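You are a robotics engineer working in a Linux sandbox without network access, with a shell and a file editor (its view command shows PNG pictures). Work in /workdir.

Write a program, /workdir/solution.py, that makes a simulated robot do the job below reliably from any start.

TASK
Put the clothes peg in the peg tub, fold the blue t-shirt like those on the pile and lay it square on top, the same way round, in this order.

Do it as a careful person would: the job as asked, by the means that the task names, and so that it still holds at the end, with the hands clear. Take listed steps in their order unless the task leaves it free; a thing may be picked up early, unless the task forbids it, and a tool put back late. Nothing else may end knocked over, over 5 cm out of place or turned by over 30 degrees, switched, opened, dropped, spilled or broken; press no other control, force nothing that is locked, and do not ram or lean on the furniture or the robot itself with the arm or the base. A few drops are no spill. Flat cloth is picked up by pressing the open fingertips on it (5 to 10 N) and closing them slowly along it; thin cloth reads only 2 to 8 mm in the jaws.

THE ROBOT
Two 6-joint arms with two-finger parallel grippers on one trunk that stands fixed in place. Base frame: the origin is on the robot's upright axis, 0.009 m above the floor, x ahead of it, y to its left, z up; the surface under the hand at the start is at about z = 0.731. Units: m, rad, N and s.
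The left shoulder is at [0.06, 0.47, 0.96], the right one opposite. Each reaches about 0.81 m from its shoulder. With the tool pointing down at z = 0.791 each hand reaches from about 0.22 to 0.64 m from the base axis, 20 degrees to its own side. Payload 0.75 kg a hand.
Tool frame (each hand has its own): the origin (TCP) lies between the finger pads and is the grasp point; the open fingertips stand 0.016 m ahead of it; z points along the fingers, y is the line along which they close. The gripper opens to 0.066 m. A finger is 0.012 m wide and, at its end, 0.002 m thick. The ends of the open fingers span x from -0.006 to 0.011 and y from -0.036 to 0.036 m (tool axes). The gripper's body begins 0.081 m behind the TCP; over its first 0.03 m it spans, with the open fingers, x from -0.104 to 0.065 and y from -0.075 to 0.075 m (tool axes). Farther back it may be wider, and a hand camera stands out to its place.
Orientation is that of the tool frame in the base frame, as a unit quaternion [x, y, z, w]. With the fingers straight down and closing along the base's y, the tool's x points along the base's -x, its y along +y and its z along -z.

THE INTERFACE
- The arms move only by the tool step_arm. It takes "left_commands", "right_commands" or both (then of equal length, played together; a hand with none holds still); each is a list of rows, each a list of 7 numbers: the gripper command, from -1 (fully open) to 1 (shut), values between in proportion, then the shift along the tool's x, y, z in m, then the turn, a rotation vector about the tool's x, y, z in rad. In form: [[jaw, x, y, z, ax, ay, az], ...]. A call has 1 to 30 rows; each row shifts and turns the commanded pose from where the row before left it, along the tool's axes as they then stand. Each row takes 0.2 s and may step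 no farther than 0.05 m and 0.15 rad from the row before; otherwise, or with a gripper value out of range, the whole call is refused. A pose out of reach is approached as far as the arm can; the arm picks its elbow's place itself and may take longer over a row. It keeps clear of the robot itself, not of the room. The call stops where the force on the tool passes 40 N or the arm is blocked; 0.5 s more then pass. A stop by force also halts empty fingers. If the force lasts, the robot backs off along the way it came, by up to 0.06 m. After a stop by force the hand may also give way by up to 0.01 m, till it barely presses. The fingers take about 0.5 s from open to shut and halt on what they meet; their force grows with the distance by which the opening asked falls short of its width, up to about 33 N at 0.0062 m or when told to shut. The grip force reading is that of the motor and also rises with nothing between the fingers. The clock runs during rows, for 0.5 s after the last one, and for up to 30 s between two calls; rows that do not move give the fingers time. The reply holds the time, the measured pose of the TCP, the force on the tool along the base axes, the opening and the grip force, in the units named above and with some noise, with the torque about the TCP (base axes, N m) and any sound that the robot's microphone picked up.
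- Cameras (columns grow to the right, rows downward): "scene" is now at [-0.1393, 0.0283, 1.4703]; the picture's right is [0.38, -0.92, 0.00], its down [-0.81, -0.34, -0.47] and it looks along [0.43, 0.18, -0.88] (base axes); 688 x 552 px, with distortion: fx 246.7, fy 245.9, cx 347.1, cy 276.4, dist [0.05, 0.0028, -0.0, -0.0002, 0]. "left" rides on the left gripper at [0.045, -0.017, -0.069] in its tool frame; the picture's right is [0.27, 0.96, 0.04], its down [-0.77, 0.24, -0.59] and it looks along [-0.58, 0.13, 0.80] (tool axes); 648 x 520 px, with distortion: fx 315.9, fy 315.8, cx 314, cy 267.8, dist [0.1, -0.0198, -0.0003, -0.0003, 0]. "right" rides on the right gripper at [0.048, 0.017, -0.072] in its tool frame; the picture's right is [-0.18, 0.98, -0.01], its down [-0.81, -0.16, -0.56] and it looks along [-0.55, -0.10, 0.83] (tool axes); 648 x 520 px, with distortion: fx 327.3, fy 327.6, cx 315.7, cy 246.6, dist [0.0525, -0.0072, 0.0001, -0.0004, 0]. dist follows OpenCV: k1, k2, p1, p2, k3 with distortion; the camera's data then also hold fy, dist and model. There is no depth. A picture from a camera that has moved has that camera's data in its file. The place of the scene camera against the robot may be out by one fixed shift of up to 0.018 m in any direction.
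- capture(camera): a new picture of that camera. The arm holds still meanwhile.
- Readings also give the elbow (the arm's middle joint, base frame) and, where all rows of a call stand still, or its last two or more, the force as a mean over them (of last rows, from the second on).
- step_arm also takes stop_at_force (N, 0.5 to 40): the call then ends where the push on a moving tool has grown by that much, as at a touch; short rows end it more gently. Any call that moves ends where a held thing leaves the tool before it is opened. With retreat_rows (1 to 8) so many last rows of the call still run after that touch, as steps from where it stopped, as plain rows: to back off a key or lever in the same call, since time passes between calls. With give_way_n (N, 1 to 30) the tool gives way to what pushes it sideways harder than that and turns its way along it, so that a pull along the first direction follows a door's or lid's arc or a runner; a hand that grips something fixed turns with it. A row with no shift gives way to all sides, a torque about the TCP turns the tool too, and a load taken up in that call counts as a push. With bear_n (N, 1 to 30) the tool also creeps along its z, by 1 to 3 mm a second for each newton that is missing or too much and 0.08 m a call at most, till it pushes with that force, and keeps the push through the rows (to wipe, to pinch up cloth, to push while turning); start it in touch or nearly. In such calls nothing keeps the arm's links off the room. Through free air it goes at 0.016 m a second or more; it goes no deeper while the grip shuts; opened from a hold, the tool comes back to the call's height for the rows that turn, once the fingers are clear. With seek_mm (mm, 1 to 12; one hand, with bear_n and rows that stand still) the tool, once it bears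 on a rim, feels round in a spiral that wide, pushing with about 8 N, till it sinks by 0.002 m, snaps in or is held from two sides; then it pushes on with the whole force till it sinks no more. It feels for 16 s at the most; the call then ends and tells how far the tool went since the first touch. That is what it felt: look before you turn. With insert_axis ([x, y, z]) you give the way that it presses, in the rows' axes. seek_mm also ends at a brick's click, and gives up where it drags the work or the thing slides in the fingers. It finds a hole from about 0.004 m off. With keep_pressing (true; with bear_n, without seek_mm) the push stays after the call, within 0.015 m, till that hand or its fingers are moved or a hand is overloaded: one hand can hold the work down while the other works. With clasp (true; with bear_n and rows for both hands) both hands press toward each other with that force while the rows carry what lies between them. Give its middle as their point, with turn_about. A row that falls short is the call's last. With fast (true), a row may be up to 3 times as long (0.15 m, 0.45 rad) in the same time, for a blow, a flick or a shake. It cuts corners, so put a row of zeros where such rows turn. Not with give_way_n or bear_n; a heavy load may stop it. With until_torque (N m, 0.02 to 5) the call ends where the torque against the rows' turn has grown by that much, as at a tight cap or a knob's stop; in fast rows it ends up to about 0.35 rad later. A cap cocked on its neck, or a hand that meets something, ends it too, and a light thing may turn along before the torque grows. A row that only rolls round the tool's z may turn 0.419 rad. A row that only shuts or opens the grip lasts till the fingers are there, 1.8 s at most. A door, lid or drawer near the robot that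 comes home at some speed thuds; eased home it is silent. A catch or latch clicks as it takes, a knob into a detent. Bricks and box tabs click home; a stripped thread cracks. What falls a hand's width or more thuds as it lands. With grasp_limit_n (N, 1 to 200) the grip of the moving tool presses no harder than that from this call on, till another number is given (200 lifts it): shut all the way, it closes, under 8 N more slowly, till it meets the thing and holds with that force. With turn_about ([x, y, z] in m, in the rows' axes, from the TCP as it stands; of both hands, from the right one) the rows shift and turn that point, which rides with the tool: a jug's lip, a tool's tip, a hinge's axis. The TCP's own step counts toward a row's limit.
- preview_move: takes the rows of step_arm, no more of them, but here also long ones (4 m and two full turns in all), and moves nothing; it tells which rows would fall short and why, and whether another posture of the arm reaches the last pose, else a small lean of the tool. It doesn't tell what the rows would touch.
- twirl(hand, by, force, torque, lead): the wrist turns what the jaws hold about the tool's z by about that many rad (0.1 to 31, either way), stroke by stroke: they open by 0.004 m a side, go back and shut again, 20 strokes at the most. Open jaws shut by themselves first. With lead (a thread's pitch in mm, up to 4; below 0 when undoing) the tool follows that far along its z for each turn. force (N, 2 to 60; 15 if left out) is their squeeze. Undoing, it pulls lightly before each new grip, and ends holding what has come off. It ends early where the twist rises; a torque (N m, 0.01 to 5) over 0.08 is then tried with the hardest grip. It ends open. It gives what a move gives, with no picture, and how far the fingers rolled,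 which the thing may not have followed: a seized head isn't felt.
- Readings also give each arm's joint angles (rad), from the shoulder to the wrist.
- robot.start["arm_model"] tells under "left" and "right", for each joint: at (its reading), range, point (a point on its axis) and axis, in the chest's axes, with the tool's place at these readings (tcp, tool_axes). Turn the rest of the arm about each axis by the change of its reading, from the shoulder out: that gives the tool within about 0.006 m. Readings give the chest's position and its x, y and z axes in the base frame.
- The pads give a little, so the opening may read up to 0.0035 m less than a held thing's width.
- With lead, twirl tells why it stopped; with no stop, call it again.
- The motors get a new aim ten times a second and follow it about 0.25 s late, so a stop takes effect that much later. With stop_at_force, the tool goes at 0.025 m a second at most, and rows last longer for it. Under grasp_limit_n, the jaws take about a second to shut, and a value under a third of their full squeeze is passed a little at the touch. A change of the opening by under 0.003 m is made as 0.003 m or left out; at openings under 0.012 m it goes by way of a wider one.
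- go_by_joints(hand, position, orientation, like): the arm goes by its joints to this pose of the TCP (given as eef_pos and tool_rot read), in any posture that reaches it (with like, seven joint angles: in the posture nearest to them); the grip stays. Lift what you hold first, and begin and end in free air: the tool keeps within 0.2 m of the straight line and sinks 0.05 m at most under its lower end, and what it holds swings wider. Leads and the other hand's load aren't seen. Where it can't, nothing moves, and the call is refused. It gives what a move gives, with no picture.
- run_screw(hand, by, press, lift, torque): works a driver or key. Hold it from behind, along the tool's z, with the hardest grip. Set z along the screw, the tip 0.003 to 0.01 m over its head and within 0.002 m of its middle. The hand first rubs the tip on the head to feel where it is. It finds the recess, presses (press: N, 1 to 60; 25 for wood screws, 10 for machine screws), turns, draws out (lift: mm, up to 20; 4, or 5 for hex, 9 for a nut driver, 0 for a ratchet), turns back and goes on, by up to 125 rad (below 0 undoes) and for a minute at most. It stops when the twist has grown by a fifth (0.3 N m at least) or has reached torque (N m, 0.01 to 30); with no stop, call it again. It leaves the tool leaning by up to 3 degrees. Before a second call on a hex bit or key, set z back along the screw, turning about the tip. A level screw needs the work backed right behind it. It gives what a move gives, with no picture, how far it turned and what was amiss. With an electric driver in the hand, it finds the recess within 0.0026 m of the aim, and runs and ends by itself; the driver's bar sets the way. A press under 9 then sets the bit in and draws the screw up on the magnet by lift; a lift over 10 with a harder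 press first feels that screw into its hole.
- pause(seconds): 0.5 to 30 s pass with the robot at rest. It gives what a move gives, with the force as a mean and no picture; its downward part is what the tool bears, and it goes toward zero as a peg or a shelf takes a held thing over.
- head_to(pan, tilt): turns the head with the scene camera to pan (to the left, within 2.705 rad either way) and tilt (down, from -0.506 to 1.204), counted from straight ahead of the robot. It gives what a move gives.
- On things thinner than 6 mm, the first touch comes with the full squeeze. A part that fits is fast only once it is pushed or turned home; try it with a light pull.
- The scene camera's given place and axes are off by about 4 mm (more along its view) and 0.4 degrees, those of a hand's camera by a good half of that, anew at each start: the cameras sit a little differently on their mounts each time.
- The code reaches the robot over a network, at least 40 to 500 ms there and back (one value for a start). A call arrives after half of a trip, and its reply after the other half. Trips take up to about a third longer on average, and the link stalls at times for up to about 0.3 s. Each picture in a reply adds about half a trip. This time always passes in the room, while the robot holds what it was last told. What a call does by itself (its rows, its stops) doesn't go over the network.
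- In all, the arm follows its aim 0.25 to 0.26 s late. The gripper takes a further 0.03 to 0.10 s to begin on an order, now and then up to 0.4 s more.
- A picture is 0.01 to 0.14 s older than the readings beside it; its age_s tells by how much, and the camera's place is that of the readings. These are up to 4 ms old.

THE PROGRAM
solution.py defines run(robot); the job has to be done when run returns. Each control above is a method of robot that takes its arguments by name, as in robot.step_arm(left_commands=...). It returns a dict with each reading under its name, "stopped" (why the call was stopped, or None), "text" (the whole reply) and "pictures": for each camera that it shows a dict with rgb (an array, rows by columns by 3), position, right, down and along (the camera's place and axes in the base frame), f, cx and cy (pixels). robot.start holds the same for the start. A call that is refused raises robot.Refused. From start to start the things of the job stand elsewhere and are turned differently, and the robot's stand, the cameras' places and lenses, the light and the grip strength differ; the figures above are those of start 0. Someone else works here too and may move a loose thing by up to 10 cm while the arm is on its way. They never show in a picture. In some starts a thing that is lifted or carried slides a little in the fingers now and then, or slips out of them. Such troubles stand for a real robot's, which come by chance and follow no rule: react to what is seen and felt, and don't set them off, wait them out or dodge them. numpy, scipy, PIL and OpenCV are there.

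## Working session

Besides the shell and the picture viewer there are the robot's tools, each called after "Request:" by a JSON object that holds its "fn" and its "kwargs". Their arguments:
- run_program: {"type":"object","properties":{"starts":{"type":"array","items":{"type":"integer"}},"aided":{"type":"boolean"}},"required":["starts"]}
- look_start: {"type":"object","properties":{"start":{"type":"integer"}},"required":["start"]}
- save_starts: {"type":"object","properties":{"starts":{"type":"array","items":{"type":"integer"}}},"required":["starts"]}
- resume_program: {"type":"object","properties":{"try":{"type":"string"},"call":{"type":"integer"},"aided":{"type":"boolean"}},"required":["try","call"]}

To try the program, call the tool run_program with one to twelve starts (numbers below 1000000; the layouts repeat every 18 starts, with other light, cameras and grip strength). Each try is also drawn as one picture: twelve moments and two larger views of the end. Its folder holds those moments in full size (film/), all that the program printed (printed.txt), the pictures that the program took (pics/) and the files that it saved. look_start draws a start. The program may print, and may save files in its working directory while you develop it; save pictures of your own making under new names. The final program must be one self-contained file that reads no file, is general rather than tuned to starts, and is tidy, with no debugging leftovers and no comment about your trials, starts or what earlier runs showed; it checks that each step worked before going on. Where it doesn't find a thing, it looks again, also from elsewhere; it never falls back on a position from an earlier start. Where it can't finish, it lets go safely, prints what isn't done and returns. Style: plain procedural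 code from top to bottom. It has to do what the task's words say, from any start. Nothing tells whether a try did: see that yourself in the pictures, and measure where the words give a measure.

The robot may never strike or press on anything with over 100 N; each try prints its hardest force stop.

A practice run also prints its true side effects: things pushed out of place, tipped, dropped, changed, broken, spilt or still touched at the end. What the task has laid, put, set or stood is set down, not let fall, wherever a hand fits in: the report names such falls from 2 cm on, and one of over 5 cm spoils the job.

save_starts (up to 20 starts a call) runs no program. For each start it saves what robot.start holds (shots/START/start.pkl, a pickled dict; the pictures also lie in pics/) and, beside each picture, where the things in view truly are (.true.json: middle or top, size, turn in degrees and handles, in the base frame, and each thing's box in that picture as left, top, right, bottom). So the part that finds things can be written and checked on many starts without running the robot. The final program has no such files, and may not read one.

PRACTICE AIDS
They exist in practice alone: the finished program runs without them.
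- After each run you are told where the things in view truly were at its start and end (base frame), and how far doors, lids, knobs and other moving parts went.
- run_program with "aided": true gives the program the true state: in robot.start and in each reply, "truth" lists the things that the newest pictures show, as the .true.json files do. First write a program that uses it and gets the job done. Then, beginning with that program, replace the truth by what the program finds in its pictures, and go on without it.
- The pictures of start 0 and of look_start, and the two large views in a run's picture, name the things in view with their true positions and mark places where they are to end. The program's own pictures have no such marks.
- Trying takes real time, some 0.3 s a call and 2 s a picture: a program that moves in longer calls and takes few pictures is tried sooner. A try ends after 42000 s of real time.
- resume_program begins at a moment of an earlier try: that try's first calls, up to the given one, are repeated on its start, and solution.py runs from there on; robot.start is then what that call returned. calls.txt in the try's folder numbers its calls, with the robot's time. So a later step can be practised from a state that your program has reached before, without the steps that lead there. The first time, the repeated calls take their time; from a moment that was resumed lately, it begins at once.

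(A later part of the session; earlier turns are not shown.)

```bash
cd /workdir; mkdir -p dev; cat > dev/ov.py <<'E'
import pickle, json, numpy as np, cv2, sys
def project(pic, P):
    P=np.asarray(P,float)-pic['position']
    x=P@pic['right']; y=P@pic['down']; z=P@pic['along']
    z=np.maximum(z,1e-6)
    x=x/z;y=y/z
    k1,k2,p1,p2,k3=pic['dist']
    r2=x*x+y*y
    r2c=np.minimum(r2,4)
    g=1+k1*r2c+k2*r2c**2
    xd=x*g+2*p1*x*y+p2*(r2+2*x*x); yd=y*g+p1*(r2+2*y*y)+2*p2*x*y
    return np.stack([xd*pic['f']+pic['cx'], yd*pic['fy']+pic['cy']],-1)
def ortho(pic,z=0.731,x0=0.1,x1=0.8,y0=-0.6,y1=0.6,res=0.002):
    xs=np.arange(x1,x0,-res); ys=np.arange(y1,y0,-res)
    X,Y=np.meshgrid(xs,ys,indexing='ij')
    uv=project(pic,np.stack([X,Y,np.full_like(X,z)],-1)).astype(np.float32)
    return cv2.remap(pic['rgb'],uv[...,0],uv[...,1],cv2.INTER_CUBIC)
if __name__=='__main__':
    ims=[]
    for s in range(20):
        d=pickle.load(open(f'shots/{s}/start.pkl','rb'))
        t=json.load(open(f'shots/{s}/pics/000_scene.true.json'))
        print('---',s,d['left_eef_pos'],d['right_eef_pos'],d['pictures']['scene']['position'], d['text'].split('\n')[-1], d['arm_model']['left']['point'][1])
        for th in t['things']:
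            if any(k in th['name'] for k in['peg','shirt']):
                print('  ',{k:v for k,v in th.items() if k not in('box',)})
            else: print('      ',th['name'],th.get('centre'),th.get('size'))
        im=ortho(d['pictures']['scene'])
        cv2.putText(im,str(s),(5,25),0,0.8,(255,255,255),2)
        ims.append(im)
    for k in range(2):
        g=np.vstack([np.hstack(ims[9*k+3*i:9*k+3*i+3]) for i in range(3)])
        cv2.imwrite(f'dev/ov{k}.png',g[...,::-1])
E
python3 dev/ov.py
```

```text
--- 0 [0.4423, 0.381, 1.0418] [0.3475, -0.0538, 0.9557] [-0.1393  0.0283  1.4703] head pan, tilt: [0.394, 1.082] [0.06, 0.47, 0.0]
   {'name': 'clothes peg', 'centre': [0.473, -0.148, 0.739], 'size': [0.07, 0.02, 0.017], 'yaw': -20.0, 'tilt': 0, 'foot_top_z': [0.731, 0.748]}
   {'name': 'peg tub', 'top': [0.525, 0.372, 0.735], 'size': [0.073, 0.094], 'yaw': -113.0}
   {'name': 'blue t-shirt', 'centre': [0.422, 0.097, 0.734], 'corners': [[0.66, -0.057, 0.733], [0.641, 0.274, 0.733], [0.289, 0.337, 0.733], [0.253, -0.037, 0.744]], 'top_z': 0.763, 'own_corners': [[0.66, -0.057, 0.733], [0.641, 0.274, 0.733], [0.289, 0.337, 0.733], [0.39, -0.059, 0.757]], 'lies_open': 1.0, 'neck': [0.221, 0.079, 0.733]}
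       vinegar bottle [0.403, 0.491, 0.787] [0.049, 0.049, 0.112]
   {'name': 'peg tub', 'centre': [0.525, 0.372, 0.752], 'size': [0.087, 0.108, 0.042], 'yaw': -113.0, 'tilt': 0, 'foot_top_z': [0.731, 0.773]}
       oil bottle [0.29, 0.473, 0.787] [0.049, 0.049, 0.112]
   {'name': 'folded yellow t-shirt', 'centre': [0.413, -0.313, 0.762], 'size': [0.189, 0.229, 0.021], 'yaw': -79.0, 'tilt': 0, 'foot_top_z': [0.752, 0.773]}
   {'name': 'folded white t-shirt', 'centre': [0.412, -0.306, 0.741], 'size': [0.189, 0.229, 0.021], 'yaw': -82.0, 'tilt': 0, 'foot_top_z': [0.729, 0.753]}
       red cap [0.48, 0.6, 0.742] [0.029, 0.029, 0.022]
       shaker cap [0.227, 0.518, 0.741] [0.034, 0.034, 0.02]
       cruet stand [0.343, 0.656, 0.806] [0.171, 0.128, 0.149]
--- 1 [0.329, 0.2586, 1.0517] [0.4963, -0.4675, 0.9026] [-0.1312  0.0188  1.4746] head pan, tilt: [0.244, 1.025] [0.06, 0.47, 0.0]
   {'name': 'clothes peg', 'centre': [0.644, -0.111, 0.742], 'size': [0.074, 0.021, 0.017], 'yaw': 12.0, 'tilt': 0, 'foot_top_z': [0.733, 0.75]}
   {'name': 'peg tub', 'top': [0.457, 0.377, 0.737], 'size': [0.082, 0.092], 'yaw': -50.0}
   {'name': 'blue t-shirt', 'centre': [0.414, 0.082, 0.736], 'corners': [[0.331, -0.181, 0.736], [0.658, -0.051, 0.735], [0.618, 0.278, 0.735], [0.194, 0.123, 0.736]], 'top_z': 0.761, 'own_corners': [[0.658, -0.051, 0.735], [0.618, 0.278, 0.735], [0.378, 0.163, 0.748], [0.321, -0.174, 0.735]], 'lies_open': 0.95, 'neck': [0.213, 0.07, 0.735]}
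   {'name': 'folded yellow t-shirt', 'centre': [0.395, -0.312, 0.764], 'size': [0.189, 0.229, 0.021], 'yaw': -77.0, 'tilt': 0, 'foot_top_z': [0.754, 0.775]}
   {'name': 'folded white t-shirt', 'centre': [0.394, -0.304, 0.743], 'size': [0.189, 0.229, 0.021], 'yaw': -79.0, 'tilt': 0, 'foot_top_z': [0.731, 0.755]}
       oil bottle [0.283, 0.422, 0.786] [0.047, 0.047, 0.106]
   {'name': 'peg tub', 'centre': [0.457, 0.377, 0.752], 'size': [0.097, 0.106, 0.037], 'yaw': -50.0, 'tilt': 0, 'foot_top_z': [0.733, 0.77]}
       vinegar bottle [0.372, 0.475, 0.786] [0.047, 0.047, 0.106]
       shaker cap [0.182, 0.466, 0.742] [0.032, 0.032, 0.019]
       red cap [0.425, 0.536, 0.744] [0.027, 0.027, 0.021]
       shaker cap [0.156, 0.538, 0.742] [0.032, 0.032, 0.019]
--- 2 [0.3492, 0.2292, 0.9991] [0.3646, -0.6639, 0.9601] [-0.1232  0.0315  1.4877] head pan, tilt: [0.36, 0.869] [0.06, 0.47, 0.0]
   {'name': 'clothes peg', 'centre': [0.546, -0.133, 0.743], 'size': [0.079, 0.022, 0.016], 'yaw': 3.0, 'tilt': 0, 'foot_top_z': [0.735, 0.751]}
   {'name': 'peg tub', 'top': [0.541, 0.366, 0.739], 'size': [0.076, 0.104], 'yaw': -102.0}
   {'name': 'blue t-shirt', 'centre': [0.438, 0.065, 0.737], 'corners': [[0.328, -0.189, 0.738], [0.673, -0.096, 0.737], [0.666, 0.236, 0.737], [0.318, 0.315, 0.738]], 'top_z': 0.742, 'own_corners': [[0.673, -0.096, 0.737], [0.666, 0.236, 0.737], [0.318, 0.315, 0.738], [0.328, -0.189, 0.738]], 'lies_open': 1.0, 'neck': [0.235, 0.061, 0.737]}
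       oil bottle [0.385, 0.476, 0.79] [0.048, 0.048, 0.111]
       shaker cap [0.246, 0.43, 0.745] [0.034, 0.034, 0.02]
   {'name': 'peg tub', 'centre': [0.541, 0.366, 0.754], 'size': [0.09, 0.119, 0.037], 'yaw': -102.0, 'tilt': 0, 'foot_top_z': [0.735, 0.772]}
       vinegar bottle [0.465, 0.481, 0.79] [0.048, 0.048, 0.111]
   {'name': 'folded yellow t-shirt', 'centre': [0.37, -0.349, 0.766], 'size': [0.189, 0.229, 0.021], 'yaw': -97.0, 'tilt': 0, 'foot_top_z': [0.756, 0.776]}
   {'name': 'folded white t-shirt', 'centre': [0.368, -0.352, 0.745], 'size': [0.189, 0.229, 0.021], 'yaw': -100.0, 'tilt': 0, 'foot_top_z': [0.732, 0.757]}
       shaker cap [0.225, 0.555, 0.745] [0.034, 0.034, 0.02]
--- 3 [0.3381, 0.2469, 1.0553] [0.3479, -0.0473, 1.0002] [-0.1289  0.0312  1.4808] head pan, tilt: [0.379, 0.948] [0.06, 0.47, 0.0]
   {'name': 'clothes peg', 'centre': [0.485, -0.141, 0.743], 'size': [0.078, 0.022, 0.016], 'yaw': -14.0, 'tilt': 0, 'foot_top_z': [0.735, 0.751]}
   {'name': 'peg tub', 'top': [0.563, 0.371, 0.739], 'size': [0.078, 0.096], 'yaw': -56.0}
   {'name': 'blue t-shirt', 'centre': [0.428, 0.075, 0.739], 'corners': [[0.664, -0.081, 0.737], [0.643, 0.25, 0.737], [0.3, 0.32, 0.738], [0.226, 0.026, 0.744]], 'top_z': 0.773, 'own_corners': [[0.664, -0.081, 0.737], [0.643, 0.25, 0.737], [0.29, 0.312, 0.737], [0.368, -0.065, 0.763]], 'lies_open': 0.94, 'neck': [0.224, 0.053, 0.737]}
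       oil bottle [0.339, 0.437, 0.786] [0.045, 0.045, 0.103]
       vinegar bottle [0.426, 0.437, 0.786] [0.045, 0.045, 0.103]
   {'name': 'folded yellow t-shirt', 'centre': [0.405, -0.332, 0.766], 'size': [0.189, 0.229, 0.021], 'yaw': -72.0, 'tilt': 0, 'foot_top_z': [0.756, 0.777]}
   {'name': 'folded white t-shirt', 'centre': [0.403, -0.323, 0.745], 'size': [0.189, 0.229, 0.021], 'yaw': -75.0, 'tilt': 0, 'foot_top_z': [0.733, 0.757]}
       shaker cap [0.233, 0.454, 0.744] [0.031, 0.031, 0.018]
   {'name': 'peg tub', 'centre': [0.563, 0.371, 0.755], 'size': [0.093, 0.111, 0.039], 'yaw': -56.0, 'tilt': 0, 'foot_top_z': [0.735, 0.774]}
       shaker cap [0.237, 0.524, 0.744] [0.031, 0.031, 0.018]
--- 4 [0.4055, 0.2524, 1.031] [0.347, -0.691, 1.0059] [-0.1262  0.0019  1.4775] head pan, tilt: [0.023, 0.99] [0.06, 0.47, 0.0]
   {'name': 'clothes peg', 'centre': [0.592, -0.2, 0.746], 'size': [0.07, 0.02, 0.015], 'yaw': -7.0, 'tilt': 0, 'foot_top_z': [0.739, 0.754]}
   {'name': 'peg tub', 'top': [0.566, 0.3, 0.742], 'size': [0.082, 0.102], 'yaw': -87.0}
   {'name': 'blue t-shirt', 'centre': [0.417, 0.041, 0.741], 'corners': [[0.295, -0.207, 0.741], [0.644, -0.13, 0.74], [0.652, 0.202, 0.741], [0.308, 0.265, 0.746]], 'top_z': 0.769, 'own_corners': [[0.644, -0.13, 0.74], [0.652, 0.202, 0.741], [0.308, 0.265, 0.746], [0.295, -0.207, 0.741]], 'lies_open': 1.0, 'neck': [0.215, 0.048, 0.74]}
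       vinegar bottle [0.375, 0.447, 0.788] [0.043, 0.043, 0.098]
   {'name': 'peg tub', 'centre': [0.566, 0.3, 0.758], 'size': [0.097, 0.117, 0.04], 'yaw': -87.0, 'tilt': 0, 'foot_top_z': [0.739, 0.778]}
       oil bottle [0.304, 0.463, 0.788] [0.043, 0.043, 0.098]
       shaker cap [0.25, 0.414, 0.747] [0.03, 0.03, 0.017]
       red cap [0.542, 0.523, 0.748] [0.025, 0.025, 0.02]
       shaker cap [0.231, 0.499, 0.747] [0.03, 0.03, 0.017]
   {'name': 'folded yellow t-shirt', 'centre': [0.379, -0.334, 0.77], 'size': [0.189, 0.229, 0.021], 'yaw': -100.0, 'tilt': 0, 'foot_top_z': [0.759, 0.78]}
       green cap [0.523, 0.578, 0.748] [0.025, 0.025, 0.02]
   {'name': 'folded white t-shirt', 'centre': [0.378, -0.336, 0.748], 'size': [0.189, 0.229, 0.021], 'yaw': -103.0, 'tilt': 0, 'foot_top_z': [0.736, 0.761]}
       cruet stand [0.415, 0.597, 0.804] [0.15, 0.112, 0.131]
--- 5 [0.3855, 0.1584, 0.9769] [0.4031, -0.0997, 0.9615] [-0.1273 -0.0113  1.4771] head pan, tilt: [-0.141, 0.995] [0.06, 0.47, 0.0]
   {'name': 'clothes peg', 'centre': [0.441, -0.19, 0.742], 'size': [0.072, 0.021, 0.016], 'yaw': -42.0, 'tilt': 0, 'foot_top_z': [0.734, 0.75]}
   {'name': 'peg tub', 'top': [0.654, 0.258, 0.737], 'size': [0.08, 0.1], 'yaw': -93.0}
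   {'name': 'blue t-shirt', 'centre': [0.434, 0.04, 0.737], 'corners': [[0.273, -0.16, 0.736], [0.646, -0.152, 0.735], [0.675, 0.18, 0.736], [0.337, 0.294, 0.736]], 'top_z': 0.76, 'own_corners': [[0.646, -0.152, 0.735], [0.675, 0.18, 0.736], [0.337, 0.294, 0.736], [0.27, -0.148, 0.735]], 'lies_open': 0.95, 'neck': [0.285, 0.085, 0.745]}
       vinegar bottle [0.472, 0.387, 0.786] [0.046, 0.046, 0.106]
   {'name': 'folded yellow t-shirt', 'centre': [0.377, -0.36, 0.765], 'size': [0.189, 0.229, 0.021], 'yaw': -98.0, 'tilt': 0, 'foot_top_z': [0.754, 0.775]}
       oil bottle [0.375, 0.422, 0.786] [0.046, 0.046, 0.106]
   {'name': 'folded white t-shirt', 'centre': [0.375, -0.36, 0.744], 'size': [0.189, 0.229, 0.021], 'yaw': -101.0, 'tilt': 0, 'foot_top_z': [0.731, 0.756]}
       shaker cap [0.262, 0.411, 0.743] [0.032, 0.032, 0.019]
   {'name': 'peg tub', 'centre': [0.654, 0.258, 0.752], 'size': [0.095, 0.115, 0.037], 'yaw': -93.0, 'tilt': 0, 'foot_top_z': [0.734, 0.771]}
       shaker cap [0.267, 0.51, 0.743] [0.032, 0.032, 0.019]
       red cap [0.557, 0.5, 0.744] [0.027, 0.027, 0.021]
--- 6 [0.3758, 0.1805, 0.9671] [0.326, -0.1339, 0.9864] [-0.1221 -0.0044  1.4819] head pan, tilt: [-0.051, 0.935] [0.06, 0.47, 0.0]
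   {'name': 'clothes peg', 'centre': [0.554, -0.206, 0.743], 'size': [0.077, 0.022, 0.017], 'yaw': 8.0, 'tilt': 0, 'foot_top_z': [0.734, 0.751]}
   {'name': 'peg tub', 'top': [0.588, 0.268, 0.738], 'size': [0.073, 0.097], 'yaw': -111.0}
   {'name': 'blue t-shirt', 'centre': [0.446, 0.02, 0.736], 'corners': [[0.312, -0.222, 0.737], [0.664, -0.163, 0.736], [0.689, 0.169, 0.736], [0.351, 0.281, 0.737]], 'top_z': 0.742, 'own_corners': [[0.664, -0.163, 0.736], [0.689, 0.169, 0.736], [0.351, 0.281, 0.737], [0.312, -0.222, 0.737]], 'lies_open': 1.0, 'neck': [0.243, 0.036, 0.736]}
       oil bottle [0.404, 0.397, 0.788] [0.048, 0.048, 0.109]
       vinegar bottle [0.507, 0.378, 0.788] [0.048, 0.048, 0.109]
   {'name': 'peg tub', 'centre': [0.588, 0.268, 0.754], 'size': [0.087, 0.111, 0.041], 'yaw': -111.0, 'tilt': 0, 'foot_top_z': [0.734, 0.775]}
   {'name': 'folded yellow t-shirt', 'centre': [0.366, -0.365, 0.765], 'size': [0.189, 0.229, 0.021], 'yaw': -94.0, 'tilt': 0, 'foot_top_z': [0.755, 0.776]}
       shaker cap [0.282, 0.401, 0.744] [0.033, 0.033, 0.019]
   {'name': 'folded white t-shirt', 'centre': [0.364, -0.362, 0.744], 'size': [0.189, 0.229, 0.021], 'yaw': -97.0, 'tilt': 0, 'foot_top_z': [0.732, 0.756]}
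       red cap [0.531, 0.445, 0.745] [0.028, 0.028, 0.022]
       shaker cap [0.3, 0.518, 0.744] [0.033, 0.033, 0.019]
--- 7 [0.3551, 0.2205, 1.0367] [0.3393, -0.0971, 1.005] [-0.135   0.025   1.4728] head pan, tilt: [0.333, 1.049] [0.06, 0.47, 0.0]
   {'name': 'clothes peg', 'centre': [0.531, -0.106, 0.747], 'size': [0.071, 0.02, 0.017], 'yaw': -3.0, 'tilt': 0, 'foot_top_z': [0.739, 0.755]}
   {'name': 'peg tub', 'top': [0.492, 0.349, 0.743], 'size': [0.079, 0.095], 'yaw': -72.0}
   {'name': 'blue t-shirt', 'centre': [0.413, 0.095, 0.741], 'corners': [[0.317, -0.165, 0.742], [0.656, -0.054, 0.74], [0.632, 0.278, 0.741], [0.28, 0.339, 0.742]], 'top_z': 0.746, 'own_corners': [[0.656, -0.054, 0.74], [0.632, 0.278, 0.741], [0.28, 0.339, 0.742], [0.317, -0.165, 0.742]], 'lies_open': 1.0, 'neck': [0.211, 0.081, 0.74]}
   {'name': 'peg tub', 'centre': [0.492, 0.349, 0.758], 'size': [0.094, 0.109, 0.039], 'yaw': -72.0, 'tilt': 0, 'foot_top_z': [0.739, 0.778]}
   {'name': 'folded yellow t-shirt', 'centre': [0.49, -0.296, 0.77], 'size': [0.189, 0.229, 0.021], 'yaw': -76.0, 'tilt': 0, 'foot_top_z': [0.759, 0.78]}
   {'name': 'folded white t-shirt', 'centre': [0.489, -0.287, 0.749], 'size': [0.189, 0.229, 0.021], 'yaw': -79.0, 'tilt': 0, 'foot_top_z': [0.736, 0.761]}
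       oil bottle [0.293, 0.474, 0.795] [0.049, 0.049, 0.113]
       vinegar bottle [0.393, 0.504, 0.795] [0.049, 0.049, 0.113]
       shaker cap [0.236, 0.525, 0.749] [0.034, 0.034, 0.02]
--- 8 [0.3451, 0.2366, 1.061] [0.3504, -0.6865, 1.0089] [-0.1233  0.0121  1.4815] head pan, tilt: [0.143, 0.941] [0.06, 0.47, 0.0]
   {'name': 'clothes peg', 'centre': [0.557, -0.214, 0.743], 'size': [0.071, 0.02, 0.016], 'yaw': 4.0, 'tilt': 0, 'foot_top_z': [0.735, 0.751]}
   {'name': 'peg tub', 'top': [0.546, 0.357, 0.74], 'size': [0.08, 0.095], 'yaw': -119.0}
   {'name': 'blue t-shirt', 'centre': [0.423, 0.036, 0.739], 'corners': [[0.249, -0.084, 0.752], [0.647, -0.137, 0.737], [0.655, 0.195, 0.737], [0.308, 0.286, 0.738]], 'top_z': 0.768, 'own_corners': [[0.647, -0.137, 0.737], [0.655, 0.195, 0.737], [0.308, 0.286, 0.738], [0.38, -0.118, 0.762]], 'lies_open': 0.98, 'neck': [0.223, 0.033, 0.737]}
       oil bottle [0.353, 0.422, 0.786] [0.044, 0.044, 0.101]
       vinegar bottle [0.444, 0.429, 0.786] [0.044, 0.044, 0.101]
   {'name': 'peg tub', 'centre': [0.546, 0.357, 0.756], 'size': [0.095, 0.109, 0.042], 'yaw': -119.0, 'tilt': 0, 'foot_top_z': [0.735, 0.777]}
       shaker cap [0.233, 0.447, 0.744] [0.031, 0.031, 0.018]
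   {'name': 'folded yellow t-shirt', 'centre': [0.329, -0.361, 0.767], 'size': [0.189, 0.229, 0.021], 'yaw': -86.0, 'tilt': 0, 'foot_top_z': [0.756, 0.777]}
   {'name': 'folded white t-shirt', 'centre': [0.33, -0.355, 0.745], 'size': [0.189, 0.229, 0.021], 'yaw': -89.0, 'tilt': 0, 'foot_top_z': [0.733, 0.758]}
       red cap [0.491, 0.47, 0.746] [0.026, 0.026, 0.02]
       shaker cap [0.244, 0.534, 0.744] [0.031, 0.031, 0.018]
--- 9 [0.4333, 0.2621, 0.9666] [0.3482, -0.0444, 0.979] [-0.1349 -0.004   1.4694] head pan, tilt: [-0.056, 1.094] [0.06, 0.47, 0.0]
   {'name': 'clothes peg', 'centre': [0.447, -0.157, 0.743], 'size': [0.07, 0.02, 0.017], 'yaw': 21.0, 'tilt': 0, 'foot_top_z': [0.734, 0.752]}
   {'name': 'peg tub', 'top': [0.397, 0.353, 0.738], 'size': [0.078, 0.094], 'yaw': -85.0}
   {'name': 'blue t-shirt', 'centre': [0.411, 0.063, 0.737], 'corners': [[0.219, -0.037, 0.745], [0.641, -0.107, 0.736], [0.636, 0.226, 0.737], [0.288, 0.306, 0.736]], 'top_z': 0.765, 'own_corners': [[0.641, -0.107, 0.736], [0.636, 0.226, 0.737], [0.288, 0.306, 0.736], [0.382, -0.036, 0.765]], 'lies_open': 0.96, 'neck': [0.207, 0.051, 0.736]}
   {'name': 'peg tub', 'centre': [0.397, 0.353, 0.755], 'size': [0.092, 0.108, 0.041], 'yaw': -85.0, 'tilt': 0, 'foot_top_z': [0.734, 0.775]}
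       vinegar bottle [0.438, 0.467, 0.786] [0.046, 0.046, 0.104]
       oil bottle [0.346, 0.472, 0.786] [0.046, 0.046, 0.104]
   {'name': 'folded yellow t-shirt', 'centre': [0.429, -0.324, 0.766], 'size': [0.189, 0.229, 0.021], 'yaw': -92.0, 'tilt': 0, 'foot_top_z': [0.755, 0.776]}
   {'name': 'folded white t-shirt', 'centre': [0.427, -0.324, 0.744], 'size': [0.189, 0.229, 0.021], 'yaw': -94.0, 'tilt': 0, 'foot_top_z': [0.732, 0.757]}
       red cap [0.477, 0.609, 0.745] [0.027, 0.027, 0.021]
       cruet stand [0.342, 0.616, 0.804] [0.158, 0.119, 0.139]
       pepper shaker [0.208, 0.594, 0.761] [0.032, 0.032, 0.052]
--- 10 [0.3973, 0.2045, 1.0039] [0.3427, -0.0787, 1.0294] [-0.1319  0.0179  1.4738] head pan, tilt: [0.234, 1.037] [0.06, 0.47, 0.0]
   {'name': 'clothes peg', 'centre': [0.481, -0.145, 0.749], 'size': [0.075, 0.021, 0.017], 'yaw': -36.0, 'tilt': 0, 'foot_top_z': [0.741, 0.757]}
   {'name': 'peg tub', 'top': [0.57, 0.335, 0.745], 'size': [0.072, 0.092], 'yaw': -81.0}
   {'name': 'blue t-shirt', 'centre': [0.435, 0.069, 0.744], 'corners': [[0.264, -0.083, 0.752], [0.66, -0.108, 0.743], [0.671, 0.224, 0.743], [0.327, 0.32, 0.743]], 'top_z': 0.783, 'own_corners': [[0.66, -0.108, 0.743], [0.671, 0.224, 0.743], [0.327, 0.32, 0.743], [0.313, -0.063, 0.762]], 'lies_open': 1.0, 'neck': [0.233, 0.069, 0.743]}
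       oil bottle [0.34, 0.419, 0.797] [0.049, 0.049, 0.112]
   {'name': 'peg tub', 'centre': [0.57, 0.335, 0.761], 'size': [0.085, 0.105, 0.039], 'yaw': -81.0, 'tilt': 0, 'foot_top_z': [0.741, 0.78]}
       vinegar bottle [0.465, 0.495, 0.797] [0.049, 0.049, 0.112]
       shaker cap [0.254, 0.444, 0.751] [0.034, 0.034, 0.02]
   {'name': 'folded yellow t-shirt', 'centre': [0.45, -0.346, 0.772], 'size': [0.189, 0.229, 0.021], 'yaw': -89.0, 'tilt': 0, 'foot_top_z': [0.762, 0.782]}
   {'name': 'folded white t-shirt', 'centre': [0.448, -0.342, 0.751], 'size': [0.189, 0.229, 0.021], 'yaw': -92.0, 'tilt': 0, 'foot_top_z': [0.738, 0.763]}
       shaker cap [0.267, 0.551, 0.751] [0.034, 0.034, 0.02]
--- 11 [0.4157, 0.2187, 0.9943] [0.3235, -0.7182, 0.983] [-0.1274  0.0153  1.4776] head pan, tilt: [0.188, 0.986] [0.06, 0.47, 0.0]
   {'name': 'clothes peg', 'centre': [0.557, -0.247, 0.756], 'size': [0.079, 0.022, 0.016], 'yaw': -19.0, 'tilt': 0, 'foot_top_z': [0.748, 0.765]}
   {'name': 'peg tub', 'top': [0.514, 0.291, 0.752], 'size': [0.078, 0.092], 'yaw': -111.0}
   {'name': 'blue t-shirt', 'centre': [0.417, -0.033, 0.751], 'corners': [[0.296, -0.281, 0.751], [0.653, 0.0, 0.753], [0.335, 0.236, 0.751], [0.197, -0.068, 0.75]], 'top_z': 0.775, 'own_corners': [[0.638, -0.214, 0.75], [0.568, -0.014, 0.775], [0.324, 0.23, 0.751], [0.287, -0.273, 0.75]], 'lies_open': 0.99, 'neck': [0.218, -0.015, 0.75]}
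       oil bottle [0.366, 0.344, 0.804] [0.049, 0.049, 0.112]
       vinegar bottle [0.442, 0.38, 0.804] [0.049, 0.049, 0.112]
   {'name': 'peg tub', 'centre': [0.514, 0.291, 0.769], 'size': [0.093, 0.105, 0.042], 'yaw': -111.0, 'tilt': 0, 'foot_top_z': [0.748, 0.79]}
       red cap [0.514, 0.405, 0.759] [0.029, 0.029, 0.022]
       shaker cap [0.251, 0.384, 0.758] [0.034, 0.034, 0.02]
       shaker cap [0.292, 0.463, 0.758] [0.034, 0.034, 0.02]
   {'name': 'folded yellow t-shirt', 'centre': [0.383, -0.418, 0.779], 'size': [0.189, 0.229, 0.021], 'yaw': -74.0, 'tilt': 0, 'foot_top_z': [0.769, 0.79]}
   {'name': 'folded white t-shirt', 'centre': [0.381, -0.414, 0.758], 'size': [0.189, 0.229, 0.021], 'yaw': -76.0, 'tilt': 0, 'foot_top_z': [0.746, 0.77]}
       cruet stand [0.436, 0.523, 0.823] [0.171, 0.128, 0.15]
       pepper shaker [0.263, 0.515, 0.776] [0.034, 0.034, 0.057]
       green cap [0.571, 0.53, 0.759] [0.029, 0.029, 0.022]
       salt shaker [0.296, 0.565, 0.776] [0.034, 0.034, 0.057]
--- 12 [0.4541, 0.3012, 0.9815] [0.3402, -0.0937, 1.0256] [-0.1307  0.0071  1.4733] head pan, tilt: [0.093, 1.042] [0.06, 0.47, 0.0]
   {'name': 'clothes peg', 'centre': [0.462, -0.138, 0.746], 'size': [0.077, 0.022, 0.016], 'yaw': 12.0, 'tilt': 0, 'foot_top_z': [0.738, 0.754]}
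   {'name': 'peg tub', 'top': [0.472, 0.372, 0.742], 'size': [0.078, 0.095], 'yaw': -57.0}
   {'name': 'blue t-shirt', 'centre': [0.41, 0.064, 0.74], 'corners': [[0.308, -0.193, 0.741], [0.65, -0.091, 0.74], [0.634, 0.242, 0.74], [0.284, 0.311, 0.741]], 'top_z': 0.746, 'own_corners': [[0.65, -0.091, 0.74], [0.634, 0.242, 0.74], [0.284, 0.311, 0.741], [0.308, -0.193, 0.741]], 'lies_open': 1.0, 'neck': [0.208, 0.055, 0.74]}
   {'name': 'peg tub', 'centre': [0.472, 0.372, 0.759], 'size': [0.092, 0.109, 0.041], 'yaw': -57.0, 'tilt': 0, 'foot_top_z': [0.738, 0.779]}
       vinegar bottle [0.427, 0.47, 0.788] [0.044, 0.044, 0.101]
       oil bottle [0.323, 0.46, 0.788] [0.044, 0.044, 0.101]
   {'name': 'folded yellow t-shirt', 'centre': [0.421, -0.323, 0.769], 'size': [0.189, 0.229, 0.021], 'yaw': -84.0, 'tilt': 0, 'foot_top_z': [0.759, 0.78]}
   {'name': 'folded white t-shirt', 'centre': [0.421, -0.318, 0.748], 'size': [0.189, 0.229, 0.021], 'yaw': -87.0, 'tilt': 0, 'foot_top_z': [0.736, 0.76]}
       red cap [0.464, 0.592, 0.748] [0.026, 0.026, 0.02]
       cruet stand [0.321, 0.615, 0.805] [0.153, 0.115, 0.134]
--- 13 [0.3644, 0.2044, 1.0131] [0.3629, -0.6677, 0.9852] [-0.1178  0.0049  1.4874] head pan, tilt: [0.054, 0.873] [0.06, 0.47, 0.0]
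   {'name': 'clothes peg', 'centre': [0.55, -0.178, 0.745], 'size': [0.071, 0.02, 0.017], 'yaw': 5.0, 'tilt': 0, 'foot_top_z': [0.737, 0.754]}
   {'name': 'peg tub', 'top': [0.456, 0.372, 0.741], 'size': [0.075, 0.097], 'yaw': -84.0}
   {'name': 'blue t-shirt', 'centre': [0.416, 0.059, 0.74], 'corners': [[0.308, -0.196, 0.74], [0.646, -0.106, 0.739], [0.647, 0.14, 0.745], [0.256, 0.229, 0.738]], 'top_z': 0.765, 'own_corners': [[0.646, -0.106, 0.739], [0.584, 0.095, 0.75], [0.311, 0.314, 0.738], [0.298, -0.189, 0.74]], 'lies_open': 1.0, 'neck': [0.214, 0.065, 0.739]}
   {'name': 'peg tub', 'centre': [0.456, 0.372, 0.758], 'size': [0.089, 0.111, 0.043], 'yaw': -84.0, 'tilt': 0, 'foot_top_z': [0.737, 0.78]}
       oil bottle [0.356, 0.449, 0.787] [0.043, 0.043, 0.099]
       vinegar bottle [0.455, 0.49, 0.787] [0.043, 0.043, 0.099]
       shaker cap [0.241, 0.462, 0.746] [0.03, 0.03, 0.017]
   {'name': 'folded yellow t-shirt', 'centre': [0.339, -0.333, 0.768], 'size': [0.189, 0.229, 0.021], 'yaw': -94.0, 'tilt': 0, 'foot_top_z': [0.758, 0.779]}
   {'name': 'folded white t-shirt', 'centre': [0.338, -0.333, 0.747], 'size': [0.189, 0.229, 0.021], 'yaw': -97.0, 'tilt': 0, 'foot_top_z': [0.735, 0.759]}
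--- 14 [0.332, 0.1226, 1.0449] [0.3627, -0.2083, 1.0489] [-0.1254 -0.013   1.4794] head pan, tilt: [-0.159, 0.965] [0.06, 0.47, 0.0]
   {'name': 'clothes peg', 'centre': [0.481, -0.272, 0.752], 'size': [0.078, 0.022, 0.018], 'yaw': -9.0, 'tilt': 0, 'foot_top_z': [0.743, 0.761]}
   {'name': 'peg tub', 'top': [0.555, 0.27, 0.747], 'size': [0.074, 0.091], 'yaw': -105.0}
   {'name': 'blue t-shirt', 'centre': [0.423, -0.048, 0.747], 'corners': [[0.28, -0.279, 0.746], [0.635, -0.234, 0.745], [0.67, 0.098, 0.745], [0.305, 0.177, 0.746]], 'top_z': 0.777, 'own_corners': [[0.635, -0.234, 0.745], [0.67, 0.098, 0.745], [0.299, 0.167, 0.745], [0.28, -0.279, 0.746]], 'lies_open': 0.98, 'neck': [0.228, -0.018, 0.745]}
       oil bottle [0.366, 0.331, 0.798] [0.048, 0.048, 0.11]
   {'name': 'folded yellow t-shirt', 'centre': [0.315, -0.41, 0.775], 'size': [0.189, 0.229, 0.021], 'yaw': -106.0, 'tilt': 0, 'foot_top_z': [0.764, 0.785]}
   {'name': 'folded white t-shirt', 'centre': [0.313, -0.411, 0.753], 'size': [0.189, 0.229, 0.021], 'yaw': -108.0, 'tilt': 0, 'foot_top_z': [0.741, 0.766]}
       shaker cap [0.289, 0.361, 0.753] [0.033, 0.033, 0.019]
   {'name': 'peg tub', 'centre': [0.555, 0.27, 0.763], 'size': [0.087, 0.104, 0.04], 'yaw': -105.0, 'tilt': 0, 'foot_top_z': [0.743, 0.783]}
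       vinegar bottle [0.528, 0.374, 0.798] [0.048, 0.048, 0.11]
       shaker cap [0.314, 0.466, 0.753] [0.033, 0.033, 0.019]
--- 15 [0.3168, 0.1574, 1.0323] [0.2747, -0.0879, 1.0629] [-0.1223  0.0084  1.4821] head pan, tilt: [0.099, 0.932] [0.06, 0.47, 0.0]
   {'name': 'clothes peg', 'centre': [0.478, -0.207, 0.741], 'size': [0.078, 0.022, 0.016], 'yaw': -40.0, 'tilt': 0, 'foot_top_z': [0.733, 0.749]}
   {'name': 'peg tub', 'top': [0.655, 0.264, 0.737], 'size': [0.072, 0.095], 'yaw': -119.0}
   {'name': 'blue t-shirt', 'centre': [0.417, 0.033, 0.737], 'corners': [[0.244, -0.12, 0.744], [0.633, -0.156, 0.735], [0.662, 0.176, 0.736], [0.323, 0.289, 0.735]], 'top_z': 0.769, 'own_corners': [[0.633, -0.156, 0.735], [0.662, 0.176, 0.736], [0.323, 0.289, 0.735], [0.266, -0.108, 0.759]], 'lies_open': 1.0, 'neck': [0.216, 0.044, 0.735]}
       oil bottle [0.345, 0.395, 0.789] [0.049, 0.049, 0.111]
   {'name': 'folded yellow t-shirt', 'centre': [0.344, -0.365, 0.765], 'size': [0.189, 0.229, 0.021], 'yaw': -91.0, 'tilt': 0, 'foot_top_z': [0.754, 0.775]}
       shaker cap [0.245, 0.452, 0.743] [0.034, 0.034, 0.02]
   {'name': 'folded white t-shirt', 'centre': [0.345, -0.361, 0.743], 'size': [0.189, 0.229, 0.021], 'yaw': -94.0, 'tilt': 0, 'foot_top_z': [0.731, 0.756]}
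       vinegar bottle [0.493, 0.453, 0.789] [0.049, 0.049, 0.111]
--- 16 [0.3697, 0.1947, 1.0221] [0.4484, -0.7254, 0.9249] [-0.1378  0.0148  1.4681] head pan, tilt: [0.211, 1.112] [0.06, 0.47, 0.0]
   {'name': 'clothes peg', 'centre': [0.557, -0.142, 0.741], 'size': [0.077, 0.022, 0.017], 'yaw': 7.0, 'tilt': 0, 'foot_top_z': [0.733, 0.75]}
   {'name': 'peg tub', 'top': [0.534, 0.378, 0.737], 'size': [0.072, 0.091], 'yaw': -54.0}
   {'name': 'blue t-shirt', 'centre': [0.433, 0.049, 0.735], 'corners': [[0.332, -0.211, 0.736], [0.668, -0.113, 0.735], [0.561, 0.216, 0.738], [0.293, 0.258, 0.735]], 'top_z': 0.752, 'own_corners': [[0.668, -0.113, 0.735], [0.541, 0.128, 0.751], [0.319, 0.301, 0.735], [0.321, -0.203, 0.736]], 'lies_open': 1.0, 'neck': [0.233, 0.049, 0.735]}
       oil bottle [0.33, 0.399, 0.785] [0.046, 0.046, 0.105]
   {'name': 'peg tub', 'centre': [0.534, 0.378, 0.754], 'size': [0.086, 0.104, 0.042], 'yaw': -54.0, 'tilt': 0, 'foot_top_z': [0.733, 0.775]}
       vinegar bottle [0.465, 0.475, 0.785] [0.046, 0.046, 0.105]
       shaker cap [0.258, 0.444, 0.742] [0.032, 0.032, 0.019]
   {'name': 'folded yellow t-shirt', 'centre': [0.451, -0.335, 0.764], 'size': [0.189, 0.229, 0.021], 'yaw': -85.0, 'tilt': 0, 'foot_top_z': [0.754, 0.774]}
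   {'name': 'folded white t-shirt', 'centre': [0.451, -0.329, 0.743], 'size': [0.189, 0.229, 0.021], 'yaw': -88.0, 'tilt': 0, 'foot_top_z': [0.73, 0.755]}
--- 17 [0.3752, 0.184, 1.0038] [0.3398, -0.0933, 1.0175] [-0.1159 -0.0096  1.4905] head pan, tilt: [-0.106, 0.838] [0.06, 0.47, 0.0]
   {'name': 'clothes peg', 'centre': [0.574, -0.193, 0.755], 'size': [0.077, 0.022, 0.016], 'yaw': 0.0, 'tilt': 0, 'foot_top_z': [0.747, 0.762]}
   {'name': 'peg tub', 'top': [0.531, 0.345, 0.751], 'size': [0.079, 0.099], 'yaw': -101.0}
   {'name': 'blue t-shirt', 'centre': [0.429, 0.012, 0.75], 'corners': [[0.334, -0.246, 0.749], [0.668, -0.145, 0.748], [0.499, 0.181, 0.756], [0.28, 0.21, 0.748]], 'top_z': 0.787, 'own_corners': [[0.668, -0.145, 0.748], [0.533, 0.052, 0.758], [0.312, 0.266, 0.749], [0.323, -0.239, 0.749]], 'lies_open': 0.98, 'neck': [0.23, 0.011, 0.748]}
       oil bottle [0.334, 0.398, 0.799] [0.046, 0.046, 0.105]
       vinegar bottle [0.422, 0.408, 0.799] [0.046, 0.046, 0.105]
   {'name': 'peg tub', 'centre': [0.531, 0.345, 0.767], 'size': [0.094, 0.114, 0.04], 'yaw': -101.0, 'tilt': 0, 'foot_top_z': [0.747, 0.787]}
       shaker cap [0.244, 0.393, 0.756] [0.032, 0.032, 0.019]
   {'name': 'folded yellow t-shirt', 'centre': [0.441, -0.367, 0.778], 'size': [0.189, 0.229, 0.021], 'yaw': -84.0, 'tilt': 0, 'foot_top_z': [0.767, 0.788]}
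   {'name': 'folded white t-shirt', 'centre': [0.441, -0.362, 0.757], 'size': [0.189, 0.229, 0.021], 'yaw': -87.0, 'tilt': 0, 'foot_top_z': [0.744, 0.769]}
       shaker cap [0.228, 0.489, 0.756] [0.032, 0.032, 0.019]
       red cap [0.541, 0.479, 0.757] [0.027, 0.027, 0.021]
--- 18 [0.3564, 0.2654, 1.0514] [0.2846, -0.0451, 1.0426] [-0.133   0.0166  1.4725] head pan, tilt: [0.222, 1.052] [0.06, 0.47, 0.0]
   {'name': 'clothes peg', 'centre': [0.473, -0.148, 0.739], 'size': [0.07, 0.02, 0.017], 'yaw': -20.0, 'tilt': 0, 'foot_top_z': [0.731, 0.748]}
   {'name': 'peg tub', 'top': [0.525, 0.372, 0.735], 'size': [0.073, 0.094], 'yaw': -113.0}
   {'name': 'blue t-shirt', 'centre': [0.422, 0.097, 0.734], 'corners': [[0.66, -0.057, 0.733], [0.641, 0.274, 0.733], [0.289, 0.337, 0.733], [0.253, -0.036, 0.744]], 'top_z': 0.763, 'own_corners': [[0.66, -0.057, 0.733], [0.641, 0.274, 0.733], [0.289, 0.337, 0.733], [0.39, -0.059, 0.757]], 'lies_open': 1.0, 'neck': [0.221, 0.079, 0.733]}
       oil bottle [0.29, 0.473, 0.787] [0.049, 0.049, 0.112]
       vinegar bottle [0.403, 0.491, 0.787] [0.049, 0.049, 0.112]
   {'name': 'peg tub', 'centre': [0.525, 0.372, 0.752], 'size': [0.087, 0.108, 0.042], 'yaw': -113.0, 'tilt': 0, 'foot_top_z': [0.731, 0.773]}
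   {'name': 'folded yellow t-shirt', 'centre': [0.413, -0.313, 0.762], 'size': [0.189, 0.229, 0.021], 'yaw': -79.0, 'tilt': 0, 'foot_top_z': [0.752, 0.773]}
   {'name': 'folded white t-shirt', 'centre': [0.412, -0.306, 0.741], 'size': [0.189, 0.229, 0.021], 'yaw': -82.0, 'tilt': 0, 'foot_top_z': [0.729, 0.753]}
       shaker cap [0.227, 0.518, 0.741] [0.034, 0.034, 0.02]
--- 19 [0.4202, 0.3561, 0.98] [0.498, -0.4678, 0.9716] [-0.1402  0.0262  1.469 ] head pan, tilt: [0.374, 1.101] [0.06, 0.47, 0.0]
   {'name': 'clothes peg', 'centre': [0.644, -0.111, 0.742], 'size': [0.074, 0.021, 0.017], 'yaw': 12.0, 'tilt': 0, 'foot_top_z': [0.733, 0.75]}
   {'name': 'peg tub', 'top': [0.457, 0.377, 0.737], 'size': [0.082, 0.092], 'yaw': -50.0}
   {'name': 'blue t-shirt', 'centre': [0.414, 0.082, 0.736], 'corners': [[0.331, -0.181, 0.736], [0.658, -0.051, 0.735], [0.618, 0.278, 0.735], [0.194, 0.123, 0.736]], 'top_z': 0.761, 'own_corners': [[0.658, -0.051, 0.735], [0.618, 0.278, 0.735], [0.378, 0.163, 0.748], [0.321, -0.174, 0.735]], 'lies_open': 0.95, 'neck': [0.213, 0.07, 0.735]}
   {'name': 'peg tub', 'centre': [0.457, 0.377, 0.752], 'size': [0.097, 0.106, 0.037], 'yaw': -50.0, 'tilt': 0, 'foot_top_z': [0.733, 0.77]}
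       vinegar bottle [0.372, 0.475, 0.786] [0.047, 0.047, 0.106]
       oil bottle [0.283, 0.422, 0.786] [0.047, 0.047, 0.106]
   {'name': 'folded yellow t-shirt', 'centre': [0.395, -0.312, 0.764], 'size': [0.189, 0.229, 0.021], 'yaw': -77.0, 'tilt': 0, 'foot_top_z': [0.754, 0.775]}
       red cap [0.425, 0.536, 0.744] [0.027, 0.027, 0.021]
   {'name': 'folded white t-shirt', 'centre': [0.394, -0.304, 0.743], 'size': [0.189, 0.229, 0.021], 'yaw': -79.0, 'tilt': 0, 'foot_top_z': [0.731, 0.755]}
       green cap [0.441, 0.643, 0.744] [0.027, 0.027, 0.021]
       cruet stand [0.3, 0.626, 0.804] [0.162, 0.122, 0.142]
```

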